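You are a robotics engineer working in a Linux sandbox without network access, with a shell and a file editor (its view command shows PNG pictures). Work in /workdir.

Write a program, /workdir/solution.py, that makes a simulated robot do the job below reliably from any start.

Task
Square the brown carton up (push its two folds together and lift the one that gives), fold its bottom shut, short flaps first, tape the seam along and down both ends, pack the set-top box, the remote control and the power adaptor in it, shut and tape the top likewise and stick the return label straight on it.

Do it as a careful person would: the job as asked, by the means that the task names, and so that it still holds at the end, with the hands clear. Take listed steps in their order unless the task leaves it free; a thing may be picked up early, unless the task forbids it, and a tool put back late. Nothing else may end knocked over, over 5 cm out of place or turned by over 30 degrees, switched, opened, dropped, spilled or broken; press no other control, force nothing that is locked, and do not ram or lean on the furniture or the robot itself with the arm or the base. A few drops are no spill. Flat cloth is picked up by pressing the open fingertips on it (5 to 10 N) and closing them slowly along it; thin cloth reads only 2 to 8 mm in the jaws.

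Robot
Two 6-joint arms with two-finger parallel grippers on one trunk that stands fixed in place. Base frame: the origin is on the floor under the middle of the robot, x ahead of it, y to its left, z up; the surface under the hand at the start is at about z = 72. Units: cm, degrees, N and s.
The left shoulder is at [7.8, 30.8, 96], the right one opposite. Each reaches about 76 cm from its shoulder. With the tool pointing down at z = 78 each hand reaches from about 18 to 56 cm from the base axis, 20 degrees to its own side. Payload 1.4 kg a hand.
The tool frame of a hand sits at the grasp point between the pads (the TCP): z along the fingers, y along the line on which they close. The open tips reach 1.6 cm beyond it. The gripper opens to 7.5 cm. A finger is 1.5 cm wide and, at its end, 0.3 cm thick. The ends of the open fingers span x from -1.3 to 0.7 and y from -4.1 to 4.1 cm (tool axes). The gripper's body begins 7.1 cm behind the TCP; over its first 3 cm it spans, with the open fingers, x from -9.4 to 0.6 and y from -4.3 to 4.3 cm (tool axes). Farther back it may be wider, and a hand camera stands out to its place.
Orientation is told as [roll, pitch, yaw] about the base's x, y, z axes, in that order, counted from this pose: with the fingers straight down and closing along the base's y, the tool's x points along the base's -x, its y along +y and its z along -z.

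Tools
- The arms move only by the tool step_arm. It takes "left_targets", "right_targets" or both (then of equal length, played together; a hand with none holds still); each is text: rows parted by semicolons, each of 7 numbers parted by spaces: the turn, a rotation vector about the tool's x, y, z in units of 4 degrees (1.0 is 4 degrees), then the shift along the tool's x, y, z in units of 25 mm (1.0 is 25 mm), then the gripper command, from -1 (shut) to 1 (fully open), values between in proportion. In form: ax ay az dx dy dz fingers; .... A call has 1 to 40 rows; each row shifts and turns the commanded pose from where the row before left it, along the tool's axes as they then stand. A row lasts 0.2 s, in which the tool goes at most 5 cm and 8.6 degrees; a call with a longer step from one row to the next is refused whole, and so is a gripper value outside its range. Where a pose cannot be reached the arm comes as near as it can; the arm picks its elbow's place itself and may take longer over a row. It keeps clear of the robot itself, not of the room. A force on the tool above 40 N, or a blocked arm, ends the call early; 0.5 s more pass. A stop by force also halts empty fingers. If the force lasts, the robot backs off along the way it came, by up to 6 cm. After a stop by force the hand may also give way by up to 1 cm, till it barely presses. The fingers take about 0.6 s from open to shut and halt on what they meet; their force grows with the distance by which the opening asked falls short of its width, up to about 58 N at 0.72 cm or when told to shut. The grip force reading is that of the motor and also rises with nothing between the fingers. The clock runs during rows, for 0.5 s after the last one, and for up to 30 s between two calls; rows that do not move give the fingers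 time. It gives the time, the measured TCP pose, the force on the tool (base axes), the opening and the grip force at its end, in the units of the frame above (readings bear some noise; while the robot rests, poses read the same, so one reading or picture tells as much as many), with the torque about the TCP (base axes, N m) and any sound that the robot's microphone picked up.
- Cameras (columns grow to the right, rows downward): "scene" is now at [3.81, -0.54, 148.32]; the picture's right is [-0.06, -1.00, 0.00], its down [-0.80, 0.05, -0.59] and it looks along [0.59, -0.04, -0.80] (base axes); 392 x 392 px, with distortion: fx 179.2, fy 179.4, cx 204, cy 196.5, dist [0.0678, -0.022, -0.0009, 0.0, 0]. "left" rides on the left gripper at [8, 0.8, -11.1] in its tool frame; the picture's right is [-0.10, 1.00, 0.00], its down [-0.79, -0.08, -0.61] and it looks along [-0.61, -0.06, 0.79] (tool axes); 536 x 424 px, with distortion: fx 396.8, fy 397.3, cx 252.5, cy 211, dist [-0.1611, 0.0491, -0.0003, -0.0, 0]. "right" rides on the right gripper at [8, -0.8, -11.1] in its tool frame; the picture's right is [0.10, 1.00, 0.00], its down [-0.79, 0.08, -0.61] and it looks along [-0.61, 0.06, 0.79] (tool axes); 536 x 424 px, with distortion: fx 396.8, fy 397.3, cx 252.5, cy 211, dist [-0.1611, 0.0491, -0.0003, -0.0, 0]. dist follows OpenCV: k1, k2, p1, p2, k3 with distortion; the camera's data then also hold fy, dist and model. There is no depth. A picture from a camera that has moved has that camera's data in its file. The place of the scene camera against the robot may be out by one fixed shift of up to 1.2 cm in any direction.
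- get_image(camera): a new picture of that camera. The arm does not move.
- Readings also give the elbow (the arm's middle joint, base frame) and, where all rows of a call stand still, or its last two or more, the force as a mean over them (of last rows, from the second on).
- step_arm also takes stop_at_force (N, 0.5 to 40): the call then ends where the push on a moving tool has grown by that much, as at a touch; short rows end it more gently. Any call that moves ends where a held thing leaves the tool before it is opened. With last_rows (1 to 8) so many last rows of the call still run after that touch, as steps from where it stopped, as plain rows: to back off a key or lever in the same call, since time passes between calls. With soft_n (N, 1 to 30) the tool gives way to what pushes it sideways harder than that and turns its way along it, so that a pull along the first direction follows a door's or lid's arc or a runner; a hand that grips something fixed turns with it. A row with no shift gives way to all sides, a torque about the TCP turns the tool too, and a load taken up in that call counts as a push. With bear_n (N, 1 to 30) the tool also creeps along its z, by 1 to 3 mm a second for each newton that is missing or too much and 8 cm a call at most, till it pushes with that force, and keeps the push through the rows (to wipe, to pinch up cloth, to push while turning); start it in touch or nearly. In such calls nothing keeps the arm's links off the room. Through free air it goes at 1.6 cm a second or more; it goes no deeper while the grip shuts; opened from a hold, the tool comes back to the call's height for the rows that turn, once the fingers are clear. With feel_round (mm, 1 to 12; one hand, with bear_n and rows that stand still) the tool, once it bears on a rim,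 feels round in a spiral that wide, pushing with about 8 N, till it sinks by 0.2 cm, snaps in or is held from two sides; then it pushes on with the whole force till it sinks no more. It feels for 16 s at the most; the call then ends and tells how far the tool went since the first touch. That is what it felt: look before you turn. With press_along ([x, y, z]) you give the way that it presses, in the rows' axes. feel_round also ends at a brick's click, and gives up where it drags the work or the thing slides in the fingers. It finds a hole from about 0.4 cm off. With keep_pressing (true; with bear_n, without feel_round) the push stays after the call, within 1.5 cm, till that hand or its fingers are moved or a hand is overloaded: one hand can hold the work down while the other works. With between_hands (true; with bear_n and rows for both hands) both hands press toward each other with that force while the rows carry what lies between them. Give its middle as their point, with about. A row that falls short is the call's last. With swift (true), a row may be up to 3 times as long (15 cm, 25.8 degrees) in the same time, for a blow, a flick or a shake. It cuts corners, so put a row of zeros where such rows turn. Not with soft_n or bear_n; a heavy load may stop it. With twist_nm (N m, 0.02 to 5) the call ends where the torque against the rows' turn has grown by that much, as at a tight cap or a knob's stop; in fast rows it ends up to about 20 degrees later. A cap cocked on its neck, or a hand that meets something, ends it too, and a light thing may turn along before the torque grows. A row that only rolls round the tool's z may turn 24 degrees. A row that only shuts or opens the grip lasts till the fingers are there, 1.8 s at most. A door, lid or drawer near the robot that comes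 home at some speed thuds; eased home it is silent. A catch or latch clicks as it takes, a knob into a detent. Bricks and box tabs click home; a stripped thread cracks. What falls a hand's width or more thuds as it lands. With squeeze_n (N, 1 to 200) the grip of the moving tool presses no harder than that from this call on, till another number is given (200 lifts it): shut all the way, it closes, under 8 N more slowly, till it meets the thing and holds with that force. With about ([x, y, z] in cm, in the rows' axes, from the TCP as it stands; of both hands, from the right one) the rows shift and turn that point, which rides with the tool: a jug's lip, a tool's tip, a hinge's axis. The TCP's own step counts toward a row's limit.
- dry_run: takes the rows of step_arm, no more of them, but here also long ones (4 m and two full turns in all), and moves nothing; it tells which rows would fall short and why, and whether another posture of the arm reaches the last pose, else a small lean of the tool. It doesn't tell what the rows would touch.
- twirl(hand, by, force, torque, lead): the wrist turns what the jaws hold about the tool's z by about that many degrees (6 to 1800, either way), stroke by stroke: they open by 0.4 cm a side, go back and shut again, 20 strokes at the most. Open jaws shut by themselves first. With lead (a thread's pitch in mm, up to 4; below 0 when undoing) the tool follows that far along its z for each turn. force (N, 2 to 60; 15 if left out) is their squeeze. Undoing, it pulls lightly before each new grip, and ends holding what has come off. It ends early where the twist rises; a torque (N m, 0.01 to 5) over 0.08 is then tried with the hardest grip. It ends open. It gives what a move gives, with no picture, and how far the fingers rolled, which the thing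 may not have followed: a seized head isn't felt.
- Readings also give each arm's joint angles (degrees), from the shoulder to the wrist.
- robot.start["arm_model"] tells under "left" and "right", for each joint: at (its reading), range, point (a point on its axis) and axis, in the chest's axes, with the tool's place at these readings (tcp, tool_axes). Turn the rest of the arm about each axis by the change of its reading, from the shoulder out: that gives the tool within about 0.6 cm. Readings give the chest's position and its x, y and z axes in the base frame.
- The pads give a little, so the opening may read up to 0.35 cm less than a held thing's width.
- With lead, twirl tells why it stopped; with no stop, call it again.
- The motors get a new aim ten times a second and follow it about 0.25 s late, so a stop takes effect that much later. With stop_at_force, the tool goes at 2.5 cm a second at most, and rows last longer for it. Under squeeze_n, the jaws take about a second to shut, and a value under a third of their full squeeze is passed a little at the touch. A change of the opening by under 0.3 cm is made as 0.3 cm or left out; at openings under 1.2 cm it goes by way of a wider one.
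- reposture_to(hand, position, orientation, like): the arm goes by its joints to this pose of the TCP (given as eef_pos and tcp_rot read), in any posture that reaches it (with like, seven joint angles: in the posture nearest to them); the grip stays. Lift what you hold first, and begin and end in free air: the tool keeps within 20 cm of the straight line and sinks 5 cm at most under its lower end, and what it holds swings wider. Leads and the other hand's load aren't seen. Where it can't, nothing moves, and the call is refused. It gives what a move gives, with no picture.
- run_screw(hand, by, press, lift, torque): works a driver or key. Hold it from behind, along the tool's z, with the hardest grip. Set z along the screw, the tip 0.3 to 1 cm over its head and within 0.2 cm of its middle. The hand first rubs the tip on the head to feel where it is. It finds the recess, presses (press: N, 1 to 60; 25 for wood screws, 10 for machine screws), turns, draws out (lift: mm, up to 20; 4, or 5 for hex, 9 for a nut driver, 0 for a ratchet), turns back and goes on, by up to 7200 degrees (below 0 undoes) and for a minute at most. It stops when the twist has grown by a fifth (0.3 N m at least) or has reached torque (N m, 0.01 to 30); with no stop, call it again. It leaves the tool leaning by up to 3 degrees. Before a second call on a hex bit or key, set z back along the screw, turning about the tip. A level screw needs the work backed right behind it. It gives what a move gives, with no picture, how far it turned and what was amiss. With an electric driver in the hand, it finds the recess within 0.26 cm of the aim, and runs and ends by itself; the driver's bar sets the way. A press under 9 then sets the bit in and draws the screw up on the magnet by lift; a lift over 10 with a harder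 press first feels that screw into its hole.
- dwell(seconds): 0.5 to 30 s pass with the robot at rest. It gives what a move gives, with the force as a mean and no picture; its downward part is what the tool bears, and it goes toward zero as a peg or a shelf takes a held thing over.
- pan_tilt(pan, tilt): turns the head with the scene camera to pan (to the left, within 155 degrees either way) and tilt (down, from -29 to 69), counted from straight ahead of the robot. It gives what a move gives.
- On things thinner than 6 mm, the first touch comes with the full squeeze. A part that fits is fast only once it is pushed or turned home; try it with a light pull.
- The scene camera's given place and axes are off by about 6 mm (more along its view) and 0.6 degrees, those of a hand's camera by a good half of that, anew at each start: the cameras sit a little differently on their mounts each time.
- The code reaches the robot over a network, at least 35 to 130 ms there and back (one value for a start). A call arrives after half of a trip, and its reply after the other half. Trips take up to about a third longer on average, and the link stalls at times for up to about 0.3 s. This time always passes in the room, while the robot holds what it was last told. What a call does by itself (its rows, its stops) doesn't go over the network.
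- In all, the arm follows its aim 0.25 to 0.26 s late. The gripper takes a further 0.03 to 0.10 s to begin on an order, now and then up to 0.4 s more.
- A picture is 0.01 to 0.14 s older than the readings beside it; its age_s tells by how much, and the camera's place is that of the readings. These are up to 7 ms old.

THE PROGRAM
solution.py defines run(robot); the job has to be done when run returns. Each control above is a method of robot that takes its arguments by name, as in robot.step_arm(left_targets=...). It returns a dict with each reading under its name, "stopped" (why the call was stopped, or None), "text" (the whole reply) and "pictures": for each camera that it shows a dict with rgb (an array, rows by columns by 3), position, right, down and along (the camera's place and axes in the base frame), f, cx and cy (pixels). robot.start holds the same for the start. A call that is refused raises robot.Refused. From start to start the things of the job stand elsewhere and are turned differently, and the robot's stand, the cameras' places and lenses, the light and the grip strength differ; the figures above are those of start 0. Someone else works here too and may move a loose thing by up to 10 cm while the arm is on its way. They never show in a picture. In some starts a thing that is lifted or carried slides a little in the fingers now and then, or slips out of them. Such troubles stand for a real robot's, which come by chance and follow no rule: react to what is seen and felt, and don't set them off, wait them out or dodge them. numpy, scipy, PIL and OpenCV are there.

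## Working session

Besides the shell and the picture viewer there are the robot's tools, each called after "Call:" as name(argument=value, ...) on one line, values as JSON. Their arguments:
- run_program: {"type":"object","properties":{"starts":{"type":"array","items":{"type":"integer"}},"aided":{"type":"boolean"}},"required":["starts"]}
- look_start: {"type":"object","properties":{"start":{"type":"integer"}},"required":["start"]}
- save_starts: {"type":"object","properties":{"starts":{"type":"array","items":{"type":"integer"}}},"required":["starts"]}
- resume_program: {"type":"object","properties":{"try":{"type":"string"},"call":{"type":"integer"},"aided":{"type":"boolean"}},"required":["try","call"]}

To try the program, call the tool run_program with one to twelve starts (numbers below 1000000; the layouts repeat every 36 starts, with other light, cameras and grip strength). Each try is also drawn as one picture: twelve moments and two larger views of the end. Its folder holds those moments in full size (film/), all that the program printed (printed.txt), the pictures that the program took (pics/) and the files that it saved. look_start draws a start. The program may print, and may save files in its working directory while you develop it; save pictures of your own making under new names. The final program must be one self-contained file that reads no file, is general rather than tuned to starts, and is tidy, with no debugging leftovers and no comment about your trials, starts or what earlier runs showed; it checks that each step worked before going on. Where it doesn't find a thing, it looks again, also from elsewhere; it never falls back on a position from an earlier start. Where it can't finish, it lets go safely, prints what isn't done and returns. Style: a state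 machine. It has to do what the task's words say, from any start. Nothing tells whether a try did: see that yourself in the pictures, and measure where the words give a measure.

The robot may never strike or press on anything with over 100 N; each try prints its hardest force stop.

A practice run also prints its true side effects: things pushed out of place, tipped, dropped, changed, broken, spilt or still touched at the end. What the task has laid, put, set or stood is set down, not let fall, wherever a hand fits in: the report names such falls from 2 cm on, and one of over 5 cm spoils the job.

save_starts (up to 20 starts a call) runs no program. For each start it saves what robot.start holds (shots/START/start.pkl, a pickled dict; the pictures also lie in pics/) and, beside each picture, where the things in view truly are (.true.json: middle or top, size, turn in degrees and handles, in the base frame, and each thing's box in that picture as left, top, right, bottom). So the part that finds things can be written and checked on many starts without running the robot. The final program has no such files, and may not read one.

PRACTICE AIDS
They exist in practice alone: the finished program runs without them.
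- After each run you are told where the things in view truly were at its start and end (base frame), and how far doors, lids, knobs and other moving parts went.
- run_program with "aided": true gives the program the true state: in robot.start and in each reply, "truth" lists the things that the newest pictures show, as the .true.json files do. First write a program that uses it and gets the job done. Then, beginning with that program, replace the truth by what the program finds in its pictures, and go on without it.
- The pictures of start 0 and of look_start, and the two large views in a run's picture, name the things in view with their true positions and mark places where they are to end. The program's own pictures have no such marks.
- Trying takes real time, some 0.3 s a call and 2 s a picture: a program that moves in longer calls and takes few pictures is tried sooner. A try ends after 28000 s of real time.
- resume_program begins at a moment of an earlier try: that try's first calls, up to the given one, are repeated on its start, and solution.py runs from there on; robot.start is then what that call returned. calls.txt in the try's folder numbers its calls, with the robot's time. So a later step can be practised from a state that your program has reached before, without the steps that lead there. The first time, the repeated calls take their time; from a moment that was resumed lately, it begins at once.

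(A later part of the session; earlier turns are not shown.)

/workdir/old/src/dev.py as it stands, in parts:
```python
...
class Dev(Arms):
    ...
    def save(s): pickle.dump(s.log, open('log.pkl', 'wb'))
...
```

Call:
resume_program(try="144_start10", call=605, aided=true)

```text
start 10: the program ran to its end; ended at 1147 s after 57 calls; force stops 1, the hardest at 40 N; side effects: rt gun is still touched; picture: runs/146_start10/film.png
truly, at the start (base frame, cm): brown carton middle [48.2, -8.1, 72.2], turned -96.0 degrees; set-top box middle [36.4, 12.4, 73.4], turned -87.0 degrees; brown carton inside top [44.0, -7.7, 79.8], turned -96.0 degrees; remote control middle [48.0, 18.3, 73.0], turned -9.0 degrees; power adaptor middle [47.3, 10.8, 73.5], turned -167.0 degrees; return label middle [66.5, 14.2, 79.5], turned -108.0 degrees; brown carton back bottom flap middle [38.1, -22.1, 73.1], turned to 0.0 degrees (shut 90.0, open 0.0); brown carton back wall middle [46.7, -23.0, 73.1], turned to 178.0 degrees (shut 90.0, open 0.0); brown carton front bottom flap middle [39.6, -7.2, 72.2], turned to 0.0 degrees (shut 90.0, open 0.0); brown carton left bottom flap middle [40.4, -3.8, 72.8], turned to 0.0 degrees (shut 90.0, open 0.0); brown carton left wall middle [48.6, -4.6, 72.8], turned to 2.0 degrees (shut 90.0, open 0.0); brown carton back top flap middle [55.3, -23.9, 73.1], turned to 0.0 degrees (shut 90.0, open 0.0); brown carton front top flap middle [56.8, -9.0, 72.2], turned to 0.0 degrees (shut 90.0, open 0.0); brown carton left top flap middle [56.8, -5.4, 72.8], turned to 0.0 degrees (shut 90.0, open 0.0); blue tape gun middle [51.0, -45.2, 74.9], turned 25.0 degrees
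truly, at the end (base frame, cm): brown carton middle [51.3, -13.9, 77.0], turned -45.0 degrees; remote control middle [49.1, -16.3, 73.7], turned 137.0 degrees; blue tape gun middle [35.1, -24.2, 104.1], turned -44.0 degrees; brown carton front top flap middle [48.6, -16.5, 81.8], turned to 90.3 degrees (shut 90.0, open 0.0); brown carton left bottom flap middle [41.0, -14.1, 72.5], turned to 89.7 degrees (shut 90.0, open 0.0); brown carton left wall middle [38.2, -11.5, 77.0], turned to 87.5 degrees (shut 90.0, open 0.0); brown carton back top flap middle [43.6, -22.4, 81.8], turned to 90.3 degrees (shut 90.0, open 0.0); carton leaflet middle [82.0, -23.2, 85.3], turned -88.0 degrees
truly, parts that move: brown carton back bottom flap turns from 90 (shut) to 0 (open) degrees: 0 at the start, -1.5 to 90.4 on the way, 90 at the end; brown carton back wall turns from 90 (shut) to 0 (open) degrees: 178 at the start, 45 to 178 on the way, 92.5 at the end; brown carton front bottom flap turns from 90 (shut) to 0 (open) degrees: 0 at the start, -1.7 to 90.4 on the way, 90 at the end; brown carton left bottom flap turns from 90 (shut) to 0 (open) degrees: 0 at the start, 0 to 153.7 on the way, 89.7 at the end; brown carton left wall turns from 90 (shut) to 0 (open) degrees: 2 at the start, 2 to 135 on the way, 87.5 at the end; brown carton back top flap turns from 90 (shut) to 0 (open) degrees: 0 at the start, -1.1 to 90.4 on the way, 90.3 at the end; brown carton front top flap turns from 90 (shut) to 0 (open) degrees: 0 at the start, -0.3 to 90.4 on the way, 90.3 at the end; brown carton left top flap turns from 90 (shut) to 0 (open) degrees: 0 at the start, 0 to 155.8 on the way, 94.6 at the end
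-17.6 4.0 0.4 d0.6 l-9 L2|-15.5 1.1 0.2 d0.5 l-9 L2|-15.3 0.5 0.1 d0.3 l-10 L2|-15.2 0.3 0.0 d0.2 l-9 L2|
L[7.5 0.1 0.0] z[-0.6 0.0 -0.8] x[0.8 -0.0 -0.6] q[54. 42.  0. 86. 10. 96.  7.] F 4.5 0.3 20.1 -13.2 -0.2 -0.0 d-0.6 l-11 L21|-13.1 0.3 0.2 d0.5 l-9 L22|-12.6 0.3 0.1 d0.2 l-9 L20|-12.7 0.2 0.0 d0.3 l-9 L22|-12.6 0.2 0.0 d-0.1 l-9 L23|#636 snap, rip; -12.7 1.8 -0.2 d0.0 l-9 L22|-12.7 3.8 -0.1 d0.0 l-10 L22|-12.9 4.5 -0.0 d0.2 l-9 L22|-12.7 6.2 -0.0 d0.2 l-10 L21|-11.3 7.1 0.2 d0.2 l-9 L22|-10.1 7.1 0.2 d0.4 l-8 L22|-9.9 7.0 0.0 d0.7 l-6 L21|-10.1 6.8 0.1 d0.8 l-6 L21|-10.1 6.8 0.0 d0.9 l-6 L22|-10.2 6.9 -0.3 d0.9 l-6 L21|-8.9 6.9 -0.2 d1.7 l-4 L22|-7.0 6.9 -0.1 d1.7 l-2 L21|-5.0 6.8 0.1 d1.7 l-1 L22|-2.9 6.9 0.0 d1.7 l1 L21|-0.9 6.9 -0.0 d1.6 l2 L21|0.9 6.9 -0.0 d1.4 l5 L8|2.3 6.9 -0.2 d1.4 l9 L8|4.1 6.9 -0.1 d1.2 l12 L8|STOP 657 row 6 (left hand): force at 40 N

L[2.6 7.8 -8.4] z[-0.5 -0.6 -0.5] x[0.6 -0.8 0.3] q[28. 84.  0. 42. 20. 38. 60.] F 0.6 -0.1 -1.1 #661 snap; 5.7 13.0 -11.7 d0.4 l13 L3|tape: an arm was stopped
gave up
605 tape: T3 @46,-19,134 e[0.5 0.5 0.2 -0.5] w88/90 f95,-,90,90
Not done: shut and tape its top
```

Call:
resume_program(try="144_start7", call=211, aided=true)

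```text
start 7: the program ran to its end; ended at 497 s after 79 calls; force stops 0; side effects: rt gun is still touched; picture: runs/147_start7/film.png
truly, at the start (base frame, cm): brown carton middle [48.5, -9.6, 72.2], turned -100.0 degrees; set-top box middle [45.8, 9.5, 73.4], turned 164.0 degrees; brown carton inside top [44.4, -8.9, 79.8], turned -100.0 degrees; remote control middle [60.8, 17.8, 73.0], turned 33.0 degrees; power adaptor middle [64.4, 5.8, 73.5], turned 103.0 degrees; return label middle [73.9, 13.3, 79.5], turned -89.0 degrees; brown carton front bottom flap middle [40.0, -8.2, 72.2], turned to 0.0 degrees (shut 90.0, open 0.0); brown carton back bottom flap middle [37.5, -22.9, 73.1], turned to 0.0 degrees (shut 90.0, open 0.0); brown carton left bottom flap middle [41.0, -4.8, 72.8], turned to 0.0 degrees (shut 90.0, open 0.0); brown carton back wall middle [46.0, -24.4, 73.1], turned to 178.0 degrees (shut 90.0, open 0.0); brown carton left wall middle [49.1, -6.2, 72.8], turned to 2.0 degrees (shut 90.0, open 0.0); brown carton front top flap middle [57.0, -11.1, 72.2], turned to 0.0 degrees (shut 90.0, open 0.0); brown carton back top flap middle [54.5, -25.9, 73.1], turned to 0.0 degrees (shut 90.0, open 0.0); brown carton left top flap middle [57.2, -7.6, 72.8], turned to 0.0 degrees (shut 90.0, open 0.0); blue tape gun middle [58.7, -42.3, 74.9], turned 8.0 degrees
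truly, at the end (base frame, cm): brown carton middle [40.7, -21.5, 84.4], turned -40.0 degrees; brown carton inside top [45.6, -15.6, 88.6], turned -40.0 degrees; blue tape gun middle [56.7, -23.7, 108.3], turned 137.0 degrees; brown carton back bottom flap middle [48.6, -13.0, 89.2], turned to 90.2 degrees (shut 90.0, open 0.0); brown carton left bottom flap middle [40.1, -11.2, 88.4], turned to 95.7 degrees (shut 90.0, open 0.0); brown carton front bottom flap middle [43.2, -18.5, 89.2], turned to 90.4 degrees (shut 90.0, open 0.0); brown carton right bottom flap middle [51.6, -20.4, 88.7], turned to 91.6 degrees (shut 90.0, open 0.0); brown carton right wall middle [54.5, -22.9, 84.4], turned to 87.4 degrees (shut 90.0, open 0.0); brown carton right top flap middle [54.5, -23.0, 76.2], turned to -0.0 degrees (shut 90.0, open 0.0)
truly, parts that move: brown carton front bottom flap turns from 90 (shut) to 0 (open) degrees: 0 at the start, 0 to 90.5 on the way, 90.4 at the end; brown carton back bottom flap turns from 90 (shut) to 0 (open) degrees: 0 at the start, 0 to 90.4 on the way, 90.2 at the end; brown carton left bottom flap turns from 90 (shut) to 0 (open) degrees: 0 at the start, 0 to 157.5 on the way, 95.7 at the end; brown carton back wall turns from 90 (shut) to 0 (open) degrees: 178 at the start, 45 to 178 on the way, 92.6 at the end; brown carton left wall turns from 90 (shut) to 0 (open) degrees: 2 at the start, 2 to 135 on the way, 87.4 at the end; brown carton front top flap turns from 90 (shut) to 0 (open) degrees: 0 at the start, 0 to 4.7 on the way, 1.1 at the end; brown carton back top flap turns from 90 (shut) to 0 (open) degrees: 0 at the start, -0.4 to 0.8 on the way, 0.1 at the end; brown carton left top flap turns from 90 (shut) to 0 (open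) degrees: 0 at the start, 0 to 0 on the way, -0 at the end
-17.7 3.4 0.1 d0.7 l-9 L3|-15.9 0.7 0.3 d0.9 l-8 L6|-15.2 0.2 0.0 d0.2 l-10 L3|-15.0 0.0 -0.2 d-0.0 l-10 L4|-15.0 0.2 -0.1 d0.0 l-10 L6|
L[7.4 0.3 0.2] z[-0.6 0.0 -0.8] x[0.8 -0.0 -0.6] q[50. 32.  0. 86. 27. 98.  5.] F 7.1 0.3 19.8 -13.0 0.0 -0.0 d-0.8 l-11 L21|-12.9 0.3 0.1 d0.3 l-9 L23|-12.5 0.3 0.1 d0.1 l-10 L21|-12.6 0.3 0.1 d0.2 l-9 L22|-12.5 0.2 -0.0 d-0.0 l-9 L22|-12.5 1.9 -0.3 d-0.0 l-10 L21|-12.5 3.8 -0.2 d-0.1 l-10 L21|-12.5 4.8 0.1 d-0.1 l-10 L22|-11.3 6.7 -0.2 d-1.2 l-12 L21|-10.2 6.7 0.2 d-0.8 l-11 L21|-9.3 6.7 0.3 d-0.2 l-9 L21|-9.2 5.8 0.0 d0.0 l-8 L21|-9.2 5.7 -0.0 d0.1 l-8 L20|-9.2 5.7 0.0 d0.1 l-8 L21|-9.3 5.7 -0.0 d0.1 l-7 L21|-8.4 5.7 0.1 d1.2 l-4 L21|-6.6 5.7 0.1 d1.4 l-2 L21|-4.4 5.7 -0.1 d1.3 l-1 L20|-2.4 5.7 -0.1 d1.3 l0 L21|-0.1 5.7 0.0 d1.0 l2 L22|1.2 5.7 0.2 d1.1 l6 L7|2.7 5.7 0.0 d1.1 l9 L7|4.3 5.8 -0.0 d1.1 l12 L8|
L[2.3 6.7 0.3] z[-0.5 -0.7 -0.5] x[0.6 0.2 -0.8] q[ 28.  57.   0.  50.  47.  39. -35.] F 8.3 0.4 18.6 5.7 5.7 -0.1 d1.1 l16 L20|6.3 5.8 -0.1 d1.1 l23 L21|6.9 5.8 -0.2 d0.9 l30 L20|7.3 5.8 -0.0 d1.0 l37 L20|7.8 5.8 -0.0 d1.1 l43 L20|8.4 5.8 -0.2 d1.0 l50 L19|9.4 5.8 -0.1 d1.1 l52 L19|12.3 4.3 0.0 d-0.4 l49 L20|13.9 3.1 -0.7 d-0.5 l49 L20|13.8 3.1 0.2 d-0.3 l49 L19|13.4 2.7 0.7 d0.0 l49 L20|11.9 3.0 0.1 d0.3 l50 L19|11.6 3.1 -0.0 d0.6 l51 L20|11.6 3.1 -0.0 d0.6 l51 L19|10.9 1.5 -0.2 d0.7 l51 L19|10.9 0.3 -0.2 d0.8 l51 L18|10.8 -0.1 -0.2 d0.8 l51 L19|10.8 -0.2 0.0 d0.8 l43 L18|#286 snap; 11.0 -0.1 0.2 d0.6 l37 L18|14.4 0.0 0.4 d0.3 l35 L19|-8.6 10.0 0.3 d-0.2 l-5 L2|211 tape: T1 @47,-15,138 e[-0.2 1.7 0.0 -1.9] w87/90 f96,92,90,90
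Not done: shut and tape its bottom
```

```bash
cd /workdir && python - <<'E'
from PIL import Image
ims=[Image.open(f'runs/144_start{s}/film.png') for s in (9,10)]
print(ims[0].size)
W,H=ims[0].size
s=Image.new('RGB',(W,int(H*0.5)*2))
for k,i in enumerate(ims): s.paste(i.crop((0,H-int(H*0.5),W,H)),(0,k*int(H*0.5)))
s.save('v/a.png')
E
ls runs/144_start10/film
```

```text
(1280, 1000)
00_0s.png
01_370s.png
02_682s.png
03_774s.png
04_864s.png
05_929s.png
06_1073s.png
07_1172s.png
08_1297s.png
09_1311s.png
10_1417s.png
11_1445s.png
```

View /workdir/v/a.png

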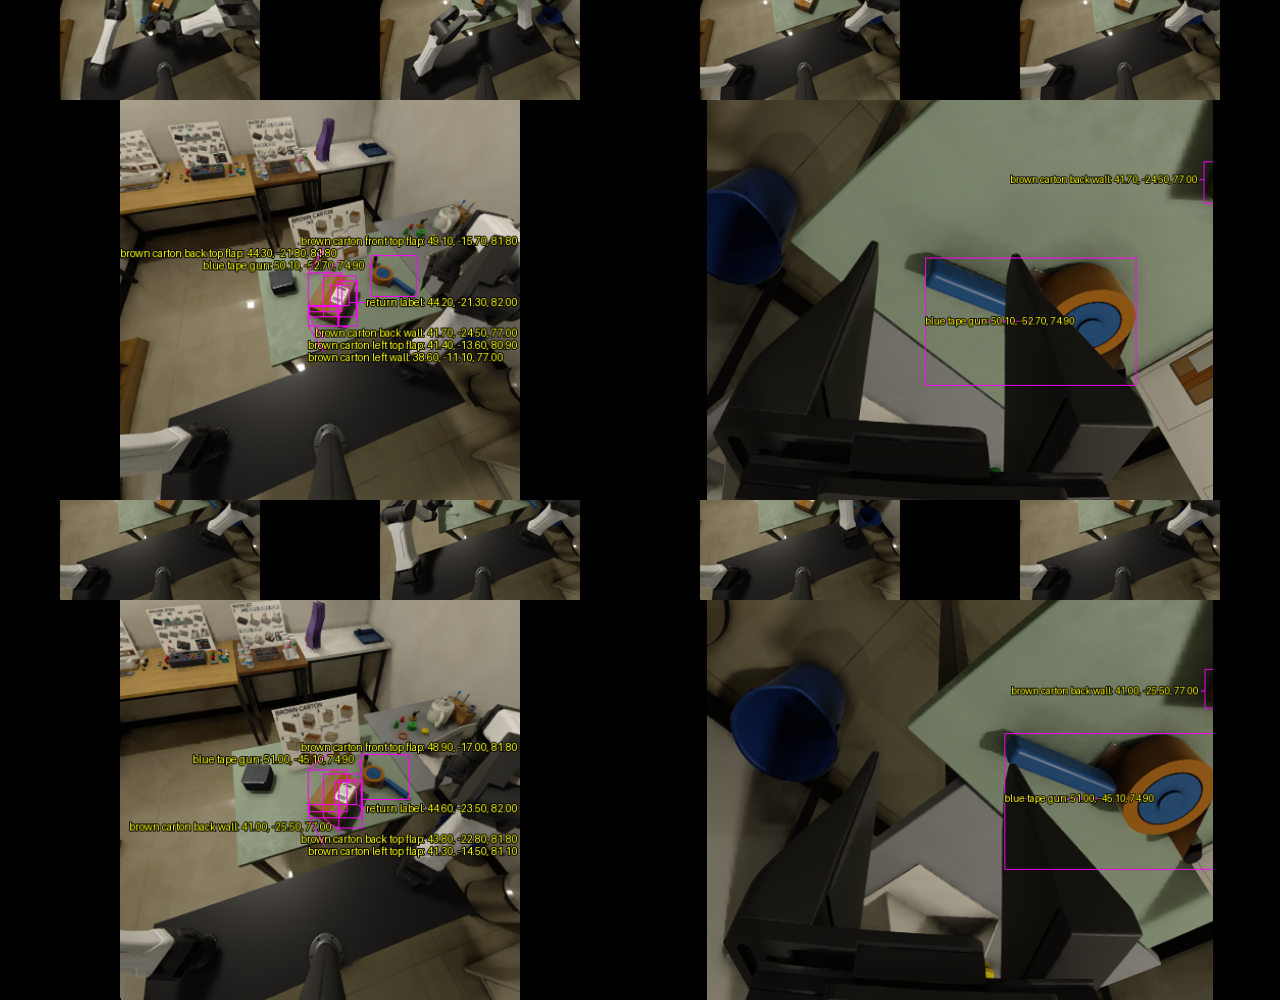

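```bash
cd /workdir && rm -f ex/cur.py && cat parts && wc -l src/*.py && cat mk.sh && cat src/job.py
```

```text
core body arms cam things eyes bench ways plans moves job
   170 src/arms.py
   133 src/bench.py
   132 src/body.py
   205 src/cam.py
   238 src/core.py
   138 src/dev.py
   124 src/eyes.py
   371 src/job.py
   289 src/moves.py
   216 src/plans.py
   336 src/things.py
   183 src/ways.py
  2535 total
#!/bin/bash
# mk.sh 'python lines' [runs/DIR:call ...]
(for f in $(cat parts) dev; do cat src/$f.py; done; [ -f ex/cur.py ] && cat ex/cur.py; echo "$1") > solution.py; shift
for m in "$@"; do d=$(ls -d runs/${m%%:*}); n=${m##*:}; t=$(grep "^$n " $d/calls.txt | cut -d" " -f2); echo "RESUME.append(($t, $n, '$(base64 -w0 $d/mark_$n.pkl)'))" >> solution.py; done
python -c "import ast;ast.parse(open('solution.py').read())"


# ---------------------------------------------------------------- the job

class Job(Handler):
    """Each state does one step, checks it and returns the next state."""

    WORK_YAWS, TAPE_YAWS, LABEL_YAWS = (95, 85, 105), (136, 130, 142, 124), (130, 115, 145, 100)
    FOLD_HEIGHTS = (0.96, 0.9, 0.78, 1.02, 0.85, 0.68)
    MOST_VISITS = {"make_room": 16, "square": 12, "tumble": 12, "pack": 14}

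    def __init__(self, robot):
        super().__init__(robot)
        self.visits = collections.Counter()

    def survey(self):
        self.rest()
        self.arms.reply = self.arms.robot.pan_tilt(pan=-18, tilt=58)
        views = self.views()
        self.table = Table(views[0])
        for thing in self.things():
            self.locate(thing, views)
        flat = self.eyes.calibrate(self.carton, self.obstacles() + [Block.between((0, -200, 0), (200, 200, TABLE + 8))])
        if flat is None:
            raise Trouble("the cameras do not agree")
        self.carton, views = flat, self.views()
        self.table = Table(views[0])
        for thing in self.things()[1:]:
            self.locate(thing, views)
        self.taping = [Grasp("right", *next(self.gun.holds()))]
        self.parking = vec(self.table.front + 22, self.table.right, 0)
        return self.stow_gun

    def shift_gun(self, wanted, ideal):
        self.rest()
        self.look_round()
        plan = self.plan_relay(self.gun, wanted, ideal)
        if plan is None:
            raise Trouble("the tape gun is out of reach")
        self.pick(self.gun, plan[0])
        self.gun_home = self.gun_home or self.gun.but()
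        self.put("right", plan[1])

    def stow_gun(self):
        """Lays the gun far back at the table's right end, out of the way of the flat carton."""
        self.shift_gun([Grasp("right", *hold) for hold in self.gun.holds()], vec(80, self.table.right - 10, 0))
        return self.make_room

    def fetch_gun(self):
        """Lays the gun ready, turned so that it can be taken for taping."""
        self.shift_gun(self.taping, self.parking)
        self.rest()
        return self.fold_short

    def make_room(self):
        """Drags the flat carton to where both hands get at its folds."""
        self.rest()
        self.look_round()
        flat = self.carton
        ideal = flat.but(at=vec(max(43, self.table.front + 12), min(-20, self.table.left - 46), 0), yaw=-90)
        if self.bring_out(ideal):
            return self.make_room

        def cost(place):
            return 0.5 * abs(place.at[0] - 43) + 0.3 * abs(place.at[1] + 21) + 0.3 * abs(place.yaw + 90)

        def spares(place):
            yield 2.5 + min(self.space(flat, flat.towards(place, k / 6)) for k in range(1, 6))
            yield self.plan_squaring(place)[1]

        goal, spare = best_of(self.places(flat, np.arange(37, 56, 3), np.arange(-42, -12, 2), (-90, -82, -98), cost, 1), spares, 1.9)
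        if self.plan_squaring(flat)[1] > np.clip(spare - 1, 0.2, 0.6) and (goal is None or cost(flat) < cost(goal) + 4):
            return self.square
        if spare < 0.9 and self.clear_area(ideal):
            return self.make_room
        if goal is None:
            raise Trouble("there is no room to square the carton up")
        goal = flat.towards(goal, min(1, 50 / abs(goal.yaw - flat.yaw + 1e-6)))
        pairs = [{"left": -point, "right": point} for point in (11 * X, vec(9, -8, 0), vec(9, 8, 0), -9 * Y, 9 * Y)]
        self.drag(flat, goal, best_of(pairs, lambda points: [self.plan_drag(flat, goal, points)[1]], 1.0)[0], 6)
        return self.make_room

    def square(self):
        """Pushes the folds together, lifts the one that gives and bends the walls past square, as they spring back.

        The carton opens only under a push right at its creases, so each try takes the fold at another height."""
        arms, flat = self.arms, self.carton
        self.look_round()
        pitch, spare = self.plan_squaring(flat)
        if spare < 0:
            return self.make_room
        raised = dict.fromkeys(SIDE, 0.0)

        def stop(angle, push=0.0, down=0.0, off=0.0, up=0.0):
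            return {hand: squaring_aim(hand, flat, pitch[hand], angle, push, down).but((raised[hand] + up) * Z - SIDE[hand] * off * heading(flat.yaw))
                    for hand in SIDE}

        def squeeze(*rows):
            self.through([stop(*row) for row in rows], speed=1, hold=1)
            if arms.lag("left") + arms.lag("right") < -3:
                raise Trouble("a finger has slipped off its fold")
            return norm(arms.now("left").tip - arms.now("right").tip)

        self.come_to(flat, stop(2, off=1.3, up=5))
        along = heading(flat.yaw)
        self.go(stop(2, off=1.3, up=1.3), speed=2)
        arms.settle(*SIDE)
        self.go({hand: aim.but((TABLE - 0.1 - aim.tip[2]) * Z, push=-2.5 * Z) for hand, aim in stop(2, off=1.3).items()}, speed=0.7, hold=1)
        raised = {hand: arms.now(hand).tip[2] - TABLE - 0.2 for hand in SIDE}
        if max(map(abs, raised.values())) > 0.9:
            raise Trouble("a finger has come down on something")
        height = arms.now("right").tip[2] + self.FOLD_HEIGHTS[self.visits["square"] % len(self.FOLD_HEIGHTS)]
        flat.at = flat.at - 1.3 * along
        self.go({"right": [stop(2, off=off, up=-0.3)["right"] for off in (2.6, -0.2)]}, speed=0.7)
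        for _ in range(6):
            self.go({"right": [stop(2, off=off)["right"] for off in (0.6, 0.6, -0.2)]}, speed=0.5)
            error = arms.now("right").tip[2] - height
            if abs(error) < 0.08:
                break
            raised["right"] -= 0.8 * error
        squeeze((2, 3), (2, 8))
        span = squeeze((2, 12))
        if squeeze((3, 17), (9, 17), (20, 14), (36, 12)) > span - 0.9:
            squeeze((20, 10), (2, 8), (2, 2))
            raise Trouble("the fold does not give")
        squeeze((50, 8), (70, 6), (82, 5, 3), (92, 3, 8))
        self.go({"left": [stop(2, off=off, up=up)["left"] for off, up in ((0, 0), (2, 1.5), (13.5, 6))]}, speed=2)
        self.go({"right": [stop(*row)["right"] for row in ((100, 2, 8), (110, 1, 7), (122, 0, 6), (135, 0, 6), (146, 0, 6))]}, speed=1)
        arms.dwell(15)
        self.go({"right": [stop(angle, off=off, up=off)["right"] for angle, off in ((138, 0), (124, 0.2), (110, 0.7), (97, 1.4), (85, 2.2))]}, speed=1.5)
        squared = Carton(flat.at - 7.5 * along, flat.yaw + 180).but(known=True)
        self.carton = squared.but()
        self.rest()
        self.look_round([squared, flat])
        if isinstance(self.carton, FlatCarton):
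            raise Trouble("the carton has fallen flat again")
        return self.tumble

    def tumble(self):
        """Looks how the carton lies, and tips it a quarter turn away from the robot unless the right end is up."""
        carton, before = self.carton, self.carton.but()
        top = carton.top_in(self.look_round())
        if carton.taped:
            tumbles = ("taped", "plain", "open").index(top) + 1
            self.look_round([carton.but(tumbles=tumbles, skew=0.0, flaps=np.full(4, 90.0 * (tumbles == 1)))])
        else:
            self.look_round([before.but(tumbles=int(top == "open"))])
        if carton.tumbles == (3 if carton.taped else 1):
            return self.pack if carton.taped else self.fetch_gun

        def tumble_room(place):
            return self.plan_clamp(place, place.tumbled())[1]

        def short_room(place):
            return self.plan_folding(place, SHORT_FLAPS)[1]

        next_room = (short_room, tumble_room, self.packing_room)[carton.tumbles]
        goal, _ = self.plan_station(carton.tumbled(), self.WORK_YAWS, next_room)
        if goal is None or self.plan_clamp(carton, goal)[1] < 0.2:
            self.make_ready(self.WORK_YAWS, tumble_room)
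            goal, _ = self.plan_station(carton.tumbled(), self.WORK_YAWS, next_room)
        if goal is None:
            raise Trouble("there is no room to turn the carton")
        self.lead(goal)
        return self.tumble

    def fold_short(self):
        self.look_round()
        self.make_ready(self.WORK_YAWS, lambda place: self.plan_folding(place, SHORT_FLAPS)[1])
        bent_before = self.carton.flaps[:2].any()
        return self.fold_long if self.fold(SHORT_FLAPS, SHORT_FOLD) == SHORT_FOLD[-1][0] or bent_before else self.fold_short

    def fold_long(self):
        """A long flap that will not start down is barred by a short one, which then has to be bent farther."""
        self.look_round()
        self.make_ready(self.TAPE_YAWS, lambda place: min(self.plan_taping(place)[2], self.plan_folding(place, LONG_FLAPS)[1]))
        carton = self.carton
        self.fold(LONG_FLAPS, LONG_FOLD)
        before = carton.but()
        if carton.roofed_in(self.look_round()) and carton.way_from(before) < 4:
            return self.tape
        print("a long flap does not go down")
        carton.flaps = carton.flaps * (1, 1, 0, 0)
        return self.fold_short

    def tape(self):
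        """Runs the gun up one end wall, along the seam and down the other, while the left hand holds the flaps down."""
        arms, carton = self.arms, self.carton
        self.look_round()
        self.make_ready(self.TAPE_YAWS, lambda place: self.plan_taping(place)[2])
        self.take(self.gun, self.taping, self.parking)
        straddle, steady, spare = self.plan_taping(carton)
        if spare < -1:
            raise Trouble("there is no room for taping")
        arms.travel({"right": roller_aim(carton, -17, 3, -10)}, self.obstacles())
        self.come_to(carton, {"left": straddle_aim(carton, straddle, 7.5)})
        self.go({"left": straddle_aim(carton, straddle, 6), "right": roller_aim(carton, *TAPE_START[0])}, speed=1.5)
        arms.settle(*SIDE)
        self.go({"left": [straddle_aim(carton, straddle, up, push) for up, push in ((3.7, 2), (2.2, 7), (0.7, 12), (0.5, 16))]}, speed=1)
        roller = Roller(arms, carton)
        try:
            roller.start()
            left = arms.aim["left"]
            self.go({"left": [left.slack(), left.slack(3 * Z + 2 * carton.along, 0)]}, speed=1)
            arms.travel({"left": steady_aim(carton, steady, 5)}, self.obstacles(carton) + [carton.body()])
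            roller.roll(TAPE_DOWN[0])
            self.go({"left": steady_aim(carton, steady, 2)}, speed=1.5)
            arms.settle("left")
            self.go({"left": steady_aim(carton, steady, 0, 16)}, speed=1)
            roller.finish()
        except Trouble:
            roller.tear_off()
            raise
        arms.move({"left": [steady_aim(carton, steady, 0), steady_aim(carton, steady, 5)]}, speed=1)
        arms.move({"right": [roller.aim(row) for row in TAPE_OFF[2:]]}, speed=1.5)
        return self.check_tape

    def check_tape(self):
        """Lays the gun down and looks at the seam."""
        carton = self.carton
        if "right" in self.held:
            self.put("right", self.gun)
        self.rest()
        view = self.look_round([carton.but(flaps=np.full(4, 90.0)), carton.but()])
        if carton.flaps.min() < 90 or carton.taped_share(view) < 1:
            print("the tape does not run all along the seam")
            return self.tape
        return self.tumble if carton.tumbles == 1 else self.peel

    def packing_room(self, place):
        return min(self.packing_grasps(self.items[0], place)[1] + 0.3, self.plan_folding(place, SHORT_FLAPS)[1])

    def pack(self):
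        """Lowers the next item into the carton."""
        arms, carton = self.arms, self.carton
        item = next((item for item in self.items if item.floor == TABLE), None)
        self.rest()
        if item is None:
            return self.fold_short
        self.look_round()
        self.locate(item, self.views())
        self.make_ready(self.WORK_YAWS, self.packing_room)
        hand = self.take(item, self.packing_grasps(item, carton)[0], vec(38, 2, 0))
        grasp = self.held[hand][1]
        place, lean, _ = self.plan_packing(item, grasp, carton)
        self.come_to(carton, {hand: packing_way(grasp, place, carton, lean)[0]})
        self.check_hold(hand)
        place, lean, _ = self.plan_packing(item, grasp, carton)
        way = packing_way(grasp, place, carton, lean)
        for aim in way[:-1]:
            self.go({hand: aim}, speed=1.5)
            arms.settle(hand, tries=1)
        self.go({hand: way[-1].but(-0.3 * Z)}, speed=0.6)
        self.release(hand, place, item.width + 0.9)
        self.go({hand: packing_way(grasp, place, carton, lean, item.width + 0.9)[-2::-1]}, speed=1.5)
        return self.pack

    def peel(self):
        """Pinches the label's free end and draws it off the feeder."""
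        arms, feeder = self.arms, self.feeder
        self.rest()
        self.look_round()
        self.make_ready(self.LABEL_YAWS, lambda place: min(self.plan_labelling(place)[-1], self.home_room(place)))
        self.come_to(feeder, {"left": self.eyes.lookouts("left", feeder.point(0 * X), self.obstacles(), 1, (20, 38), (28, 80))[0]})
        R, *self.laying, spare = self.plan_labelling(self.carton)
        if spare < -0.8:
            raise Trouble("the label is out of reach")
        arms.grip("left", 2.5)
        arms.travel({"left": peeling_aim(feeder, R, 5, 2.5)}, self.obstacles())
        self.check_unmoved(feeder)
        self.go({"left": peeling_aim(feeder, R, 2.5, 2.5)}, speed=1)
        arms.settle("left")
        for back in (0, 0.6):
            self.go({"left": peeling_aim(feeder, R, back, 2.5)}, speed=0.5)
            arms.settle("left")
            arms.grip("left", 0)
            if arms.opening("left") < 0.2:
                break
            arms.grip("left", 2.5)
        else:
            raise Trouble("the fingers catch the feeder's lip")
        self.go({"left": peeling_aim(feeder, R, 9.5)}, speed=0.7)
        feeder.shows = False
        arms.load["left"] = Load(placed(Block(4.5 * unit(R[:, 2] * (1, 0, 1)), (8, 6, 3)).balls(3), TIP, R.T))
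        return self.stick

    def stick(self):
        """Lays the label on the carton, sets it straight, tacks its far end down and lets go of the near one."""
        arms, (laying, across, pressing) = self.arms, self.laying
        hover = label_place(self.carton, across)
        self.come_to(self.carton, {"left": laying_aim(hover, laying, 8), "right": dab_aim(hover, pressing, 5, up=9)})
        place = label_place(self.carton, across)
        self.label, aim, arms.load["left"] = place.but(raised=1.5), place, Load()
        for _ in range(3):
            self.go({"left": laying_aim(aim, laying, 6)}, speed=1)
            arms.settle("left")
            self.go({"left": [laying_aim(aim, laying, up) for up in (4, 3, 2, 1)]}, speed=0.5)
            if not self.spot(self.label, self.views("right"), within=6):
                self.go({"left": laying_aim(aim, laying, 8)}, speed=1)
                return self.peel
            if abs(self.label.yaw - place.yaw) < 2.5 and abs((self.label.at - place.at) @ self.carton.away) < 0.6:
                break
            self.go({"left": [laying_aim(aim, laying, up) for up in (2, 4, 6)]}, speed=0.7)
            twist = place.yaw - self.label.yaw
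            aim = aim.but(at=place.at + turn(Z, twist) @ (aim.at - self.label.at), yaw=aim.yaw + twist)
        self.go({"right": dab_aim(self.label, pressing, 4, up=2)}, speed=1.5)
        arms.settle("right")
        self.go({"right": dabs(self.label, pressing, (4, 2.4, 0.6), (0,))[:-2]}, speed=1)
        self.go({"left": laying_aim(aim, laying, 1, 1.0)}, hold=3)
        self.go({"left": laying_aim(aim, laying, 1.3, 1.0, 3)}, speed=0.4)
        self.go({"left": laying_aim(aim, laying, 5, 1.0, 5), "right": dab_aim(self.label, pressing, 0.6, up=2)}, speed=1)
        self.label.raised = 0.0
        return self.press

    def press(self):
        """Presses the label on all over."""
        pressing = self.laying[2]
        self.rest("left")
        self.come_to(self.label, {"right": dab_aim(self.label, pressing, 4, up=8)})
        self.go({"right": dab_aim(self.label, pressing, 0, up=2)}, speed=1.5)
        self.go({"right": dabs(self.label, pressing, (0, -1.4, -2.8, -4.2, 1.4, 2.8, 4.2), (0, 2, -2))}, speed=1.2)
        self.go({"right": dab_aim(self.label, pressing, 4, up=8)}, speed=2)
        self.look_closely(self.label, "right")
        if abs(wrap(self.label.yaw - self.carton.yaw, 180)) > 6:
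            print("the label sits askew")
        self.label.pressed = True
        self.rest()
        return self.return_gun

    def return_gun(self):
        self.look_round()
        self.make_ready(self.LABEL_YAWS, self.home_room)
        home = self.gun_home
        wanted = [grasp for grasp in (Grasp("right", *hold) for hold in self.gun.holds()) if self.grasp_room(grasp, self.gun, home) > 0.2]
        self.put(self.take(self.gun, wanted, self.parking), home)
        self.gun_home = None
        self.rest()
        return None

    def undone(self):
        """The parts of the job that are still to do."""
        carton, squared = self.carton, isinstance(self.carton, Carton)
        parts = {"square the carton up": squared, "shut and tape its bottom": squared and carton.taped,
                 **{f"pack the {item.name}": item.floor > TABLE for item in self.items},
                 "shut and tape its top": squared and carton.tumbles == 3 and carton.flaps.min() == 90,
                 "stick the label on": self.label is not None and self.label.pressed, "put the tape gun back": self.gun_home is None}
        return [part for part, done in parts.items() if not done]

    def step(self, state):
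        """Runs a state. After trouble the hands let go, and the same state comes again."""
        troubles = (Trouble, self.arms.robot.Refused)
        try:
            return state()
        except troubles as trouble:
            print(f"{state.__name__}: {trouble}")
        try:
            self.let_go()
        except troubles as trouble:
            print(f"letting go: {trouble}")
        return state

    def run(self, state):
        while state is not None and self.visits[state.__name__] < self.MOST_VISITS.get(state.__name__, 6):
            self.visits[state.__name__] += 1
            state = self.step(state)
        print("Not done: " + ", ".join(self.undone()) if self.undone() else "The carton is packed, taped and labelled.")


def run(robot):
    job = Job(robot)
    job.run(job.survey)
```

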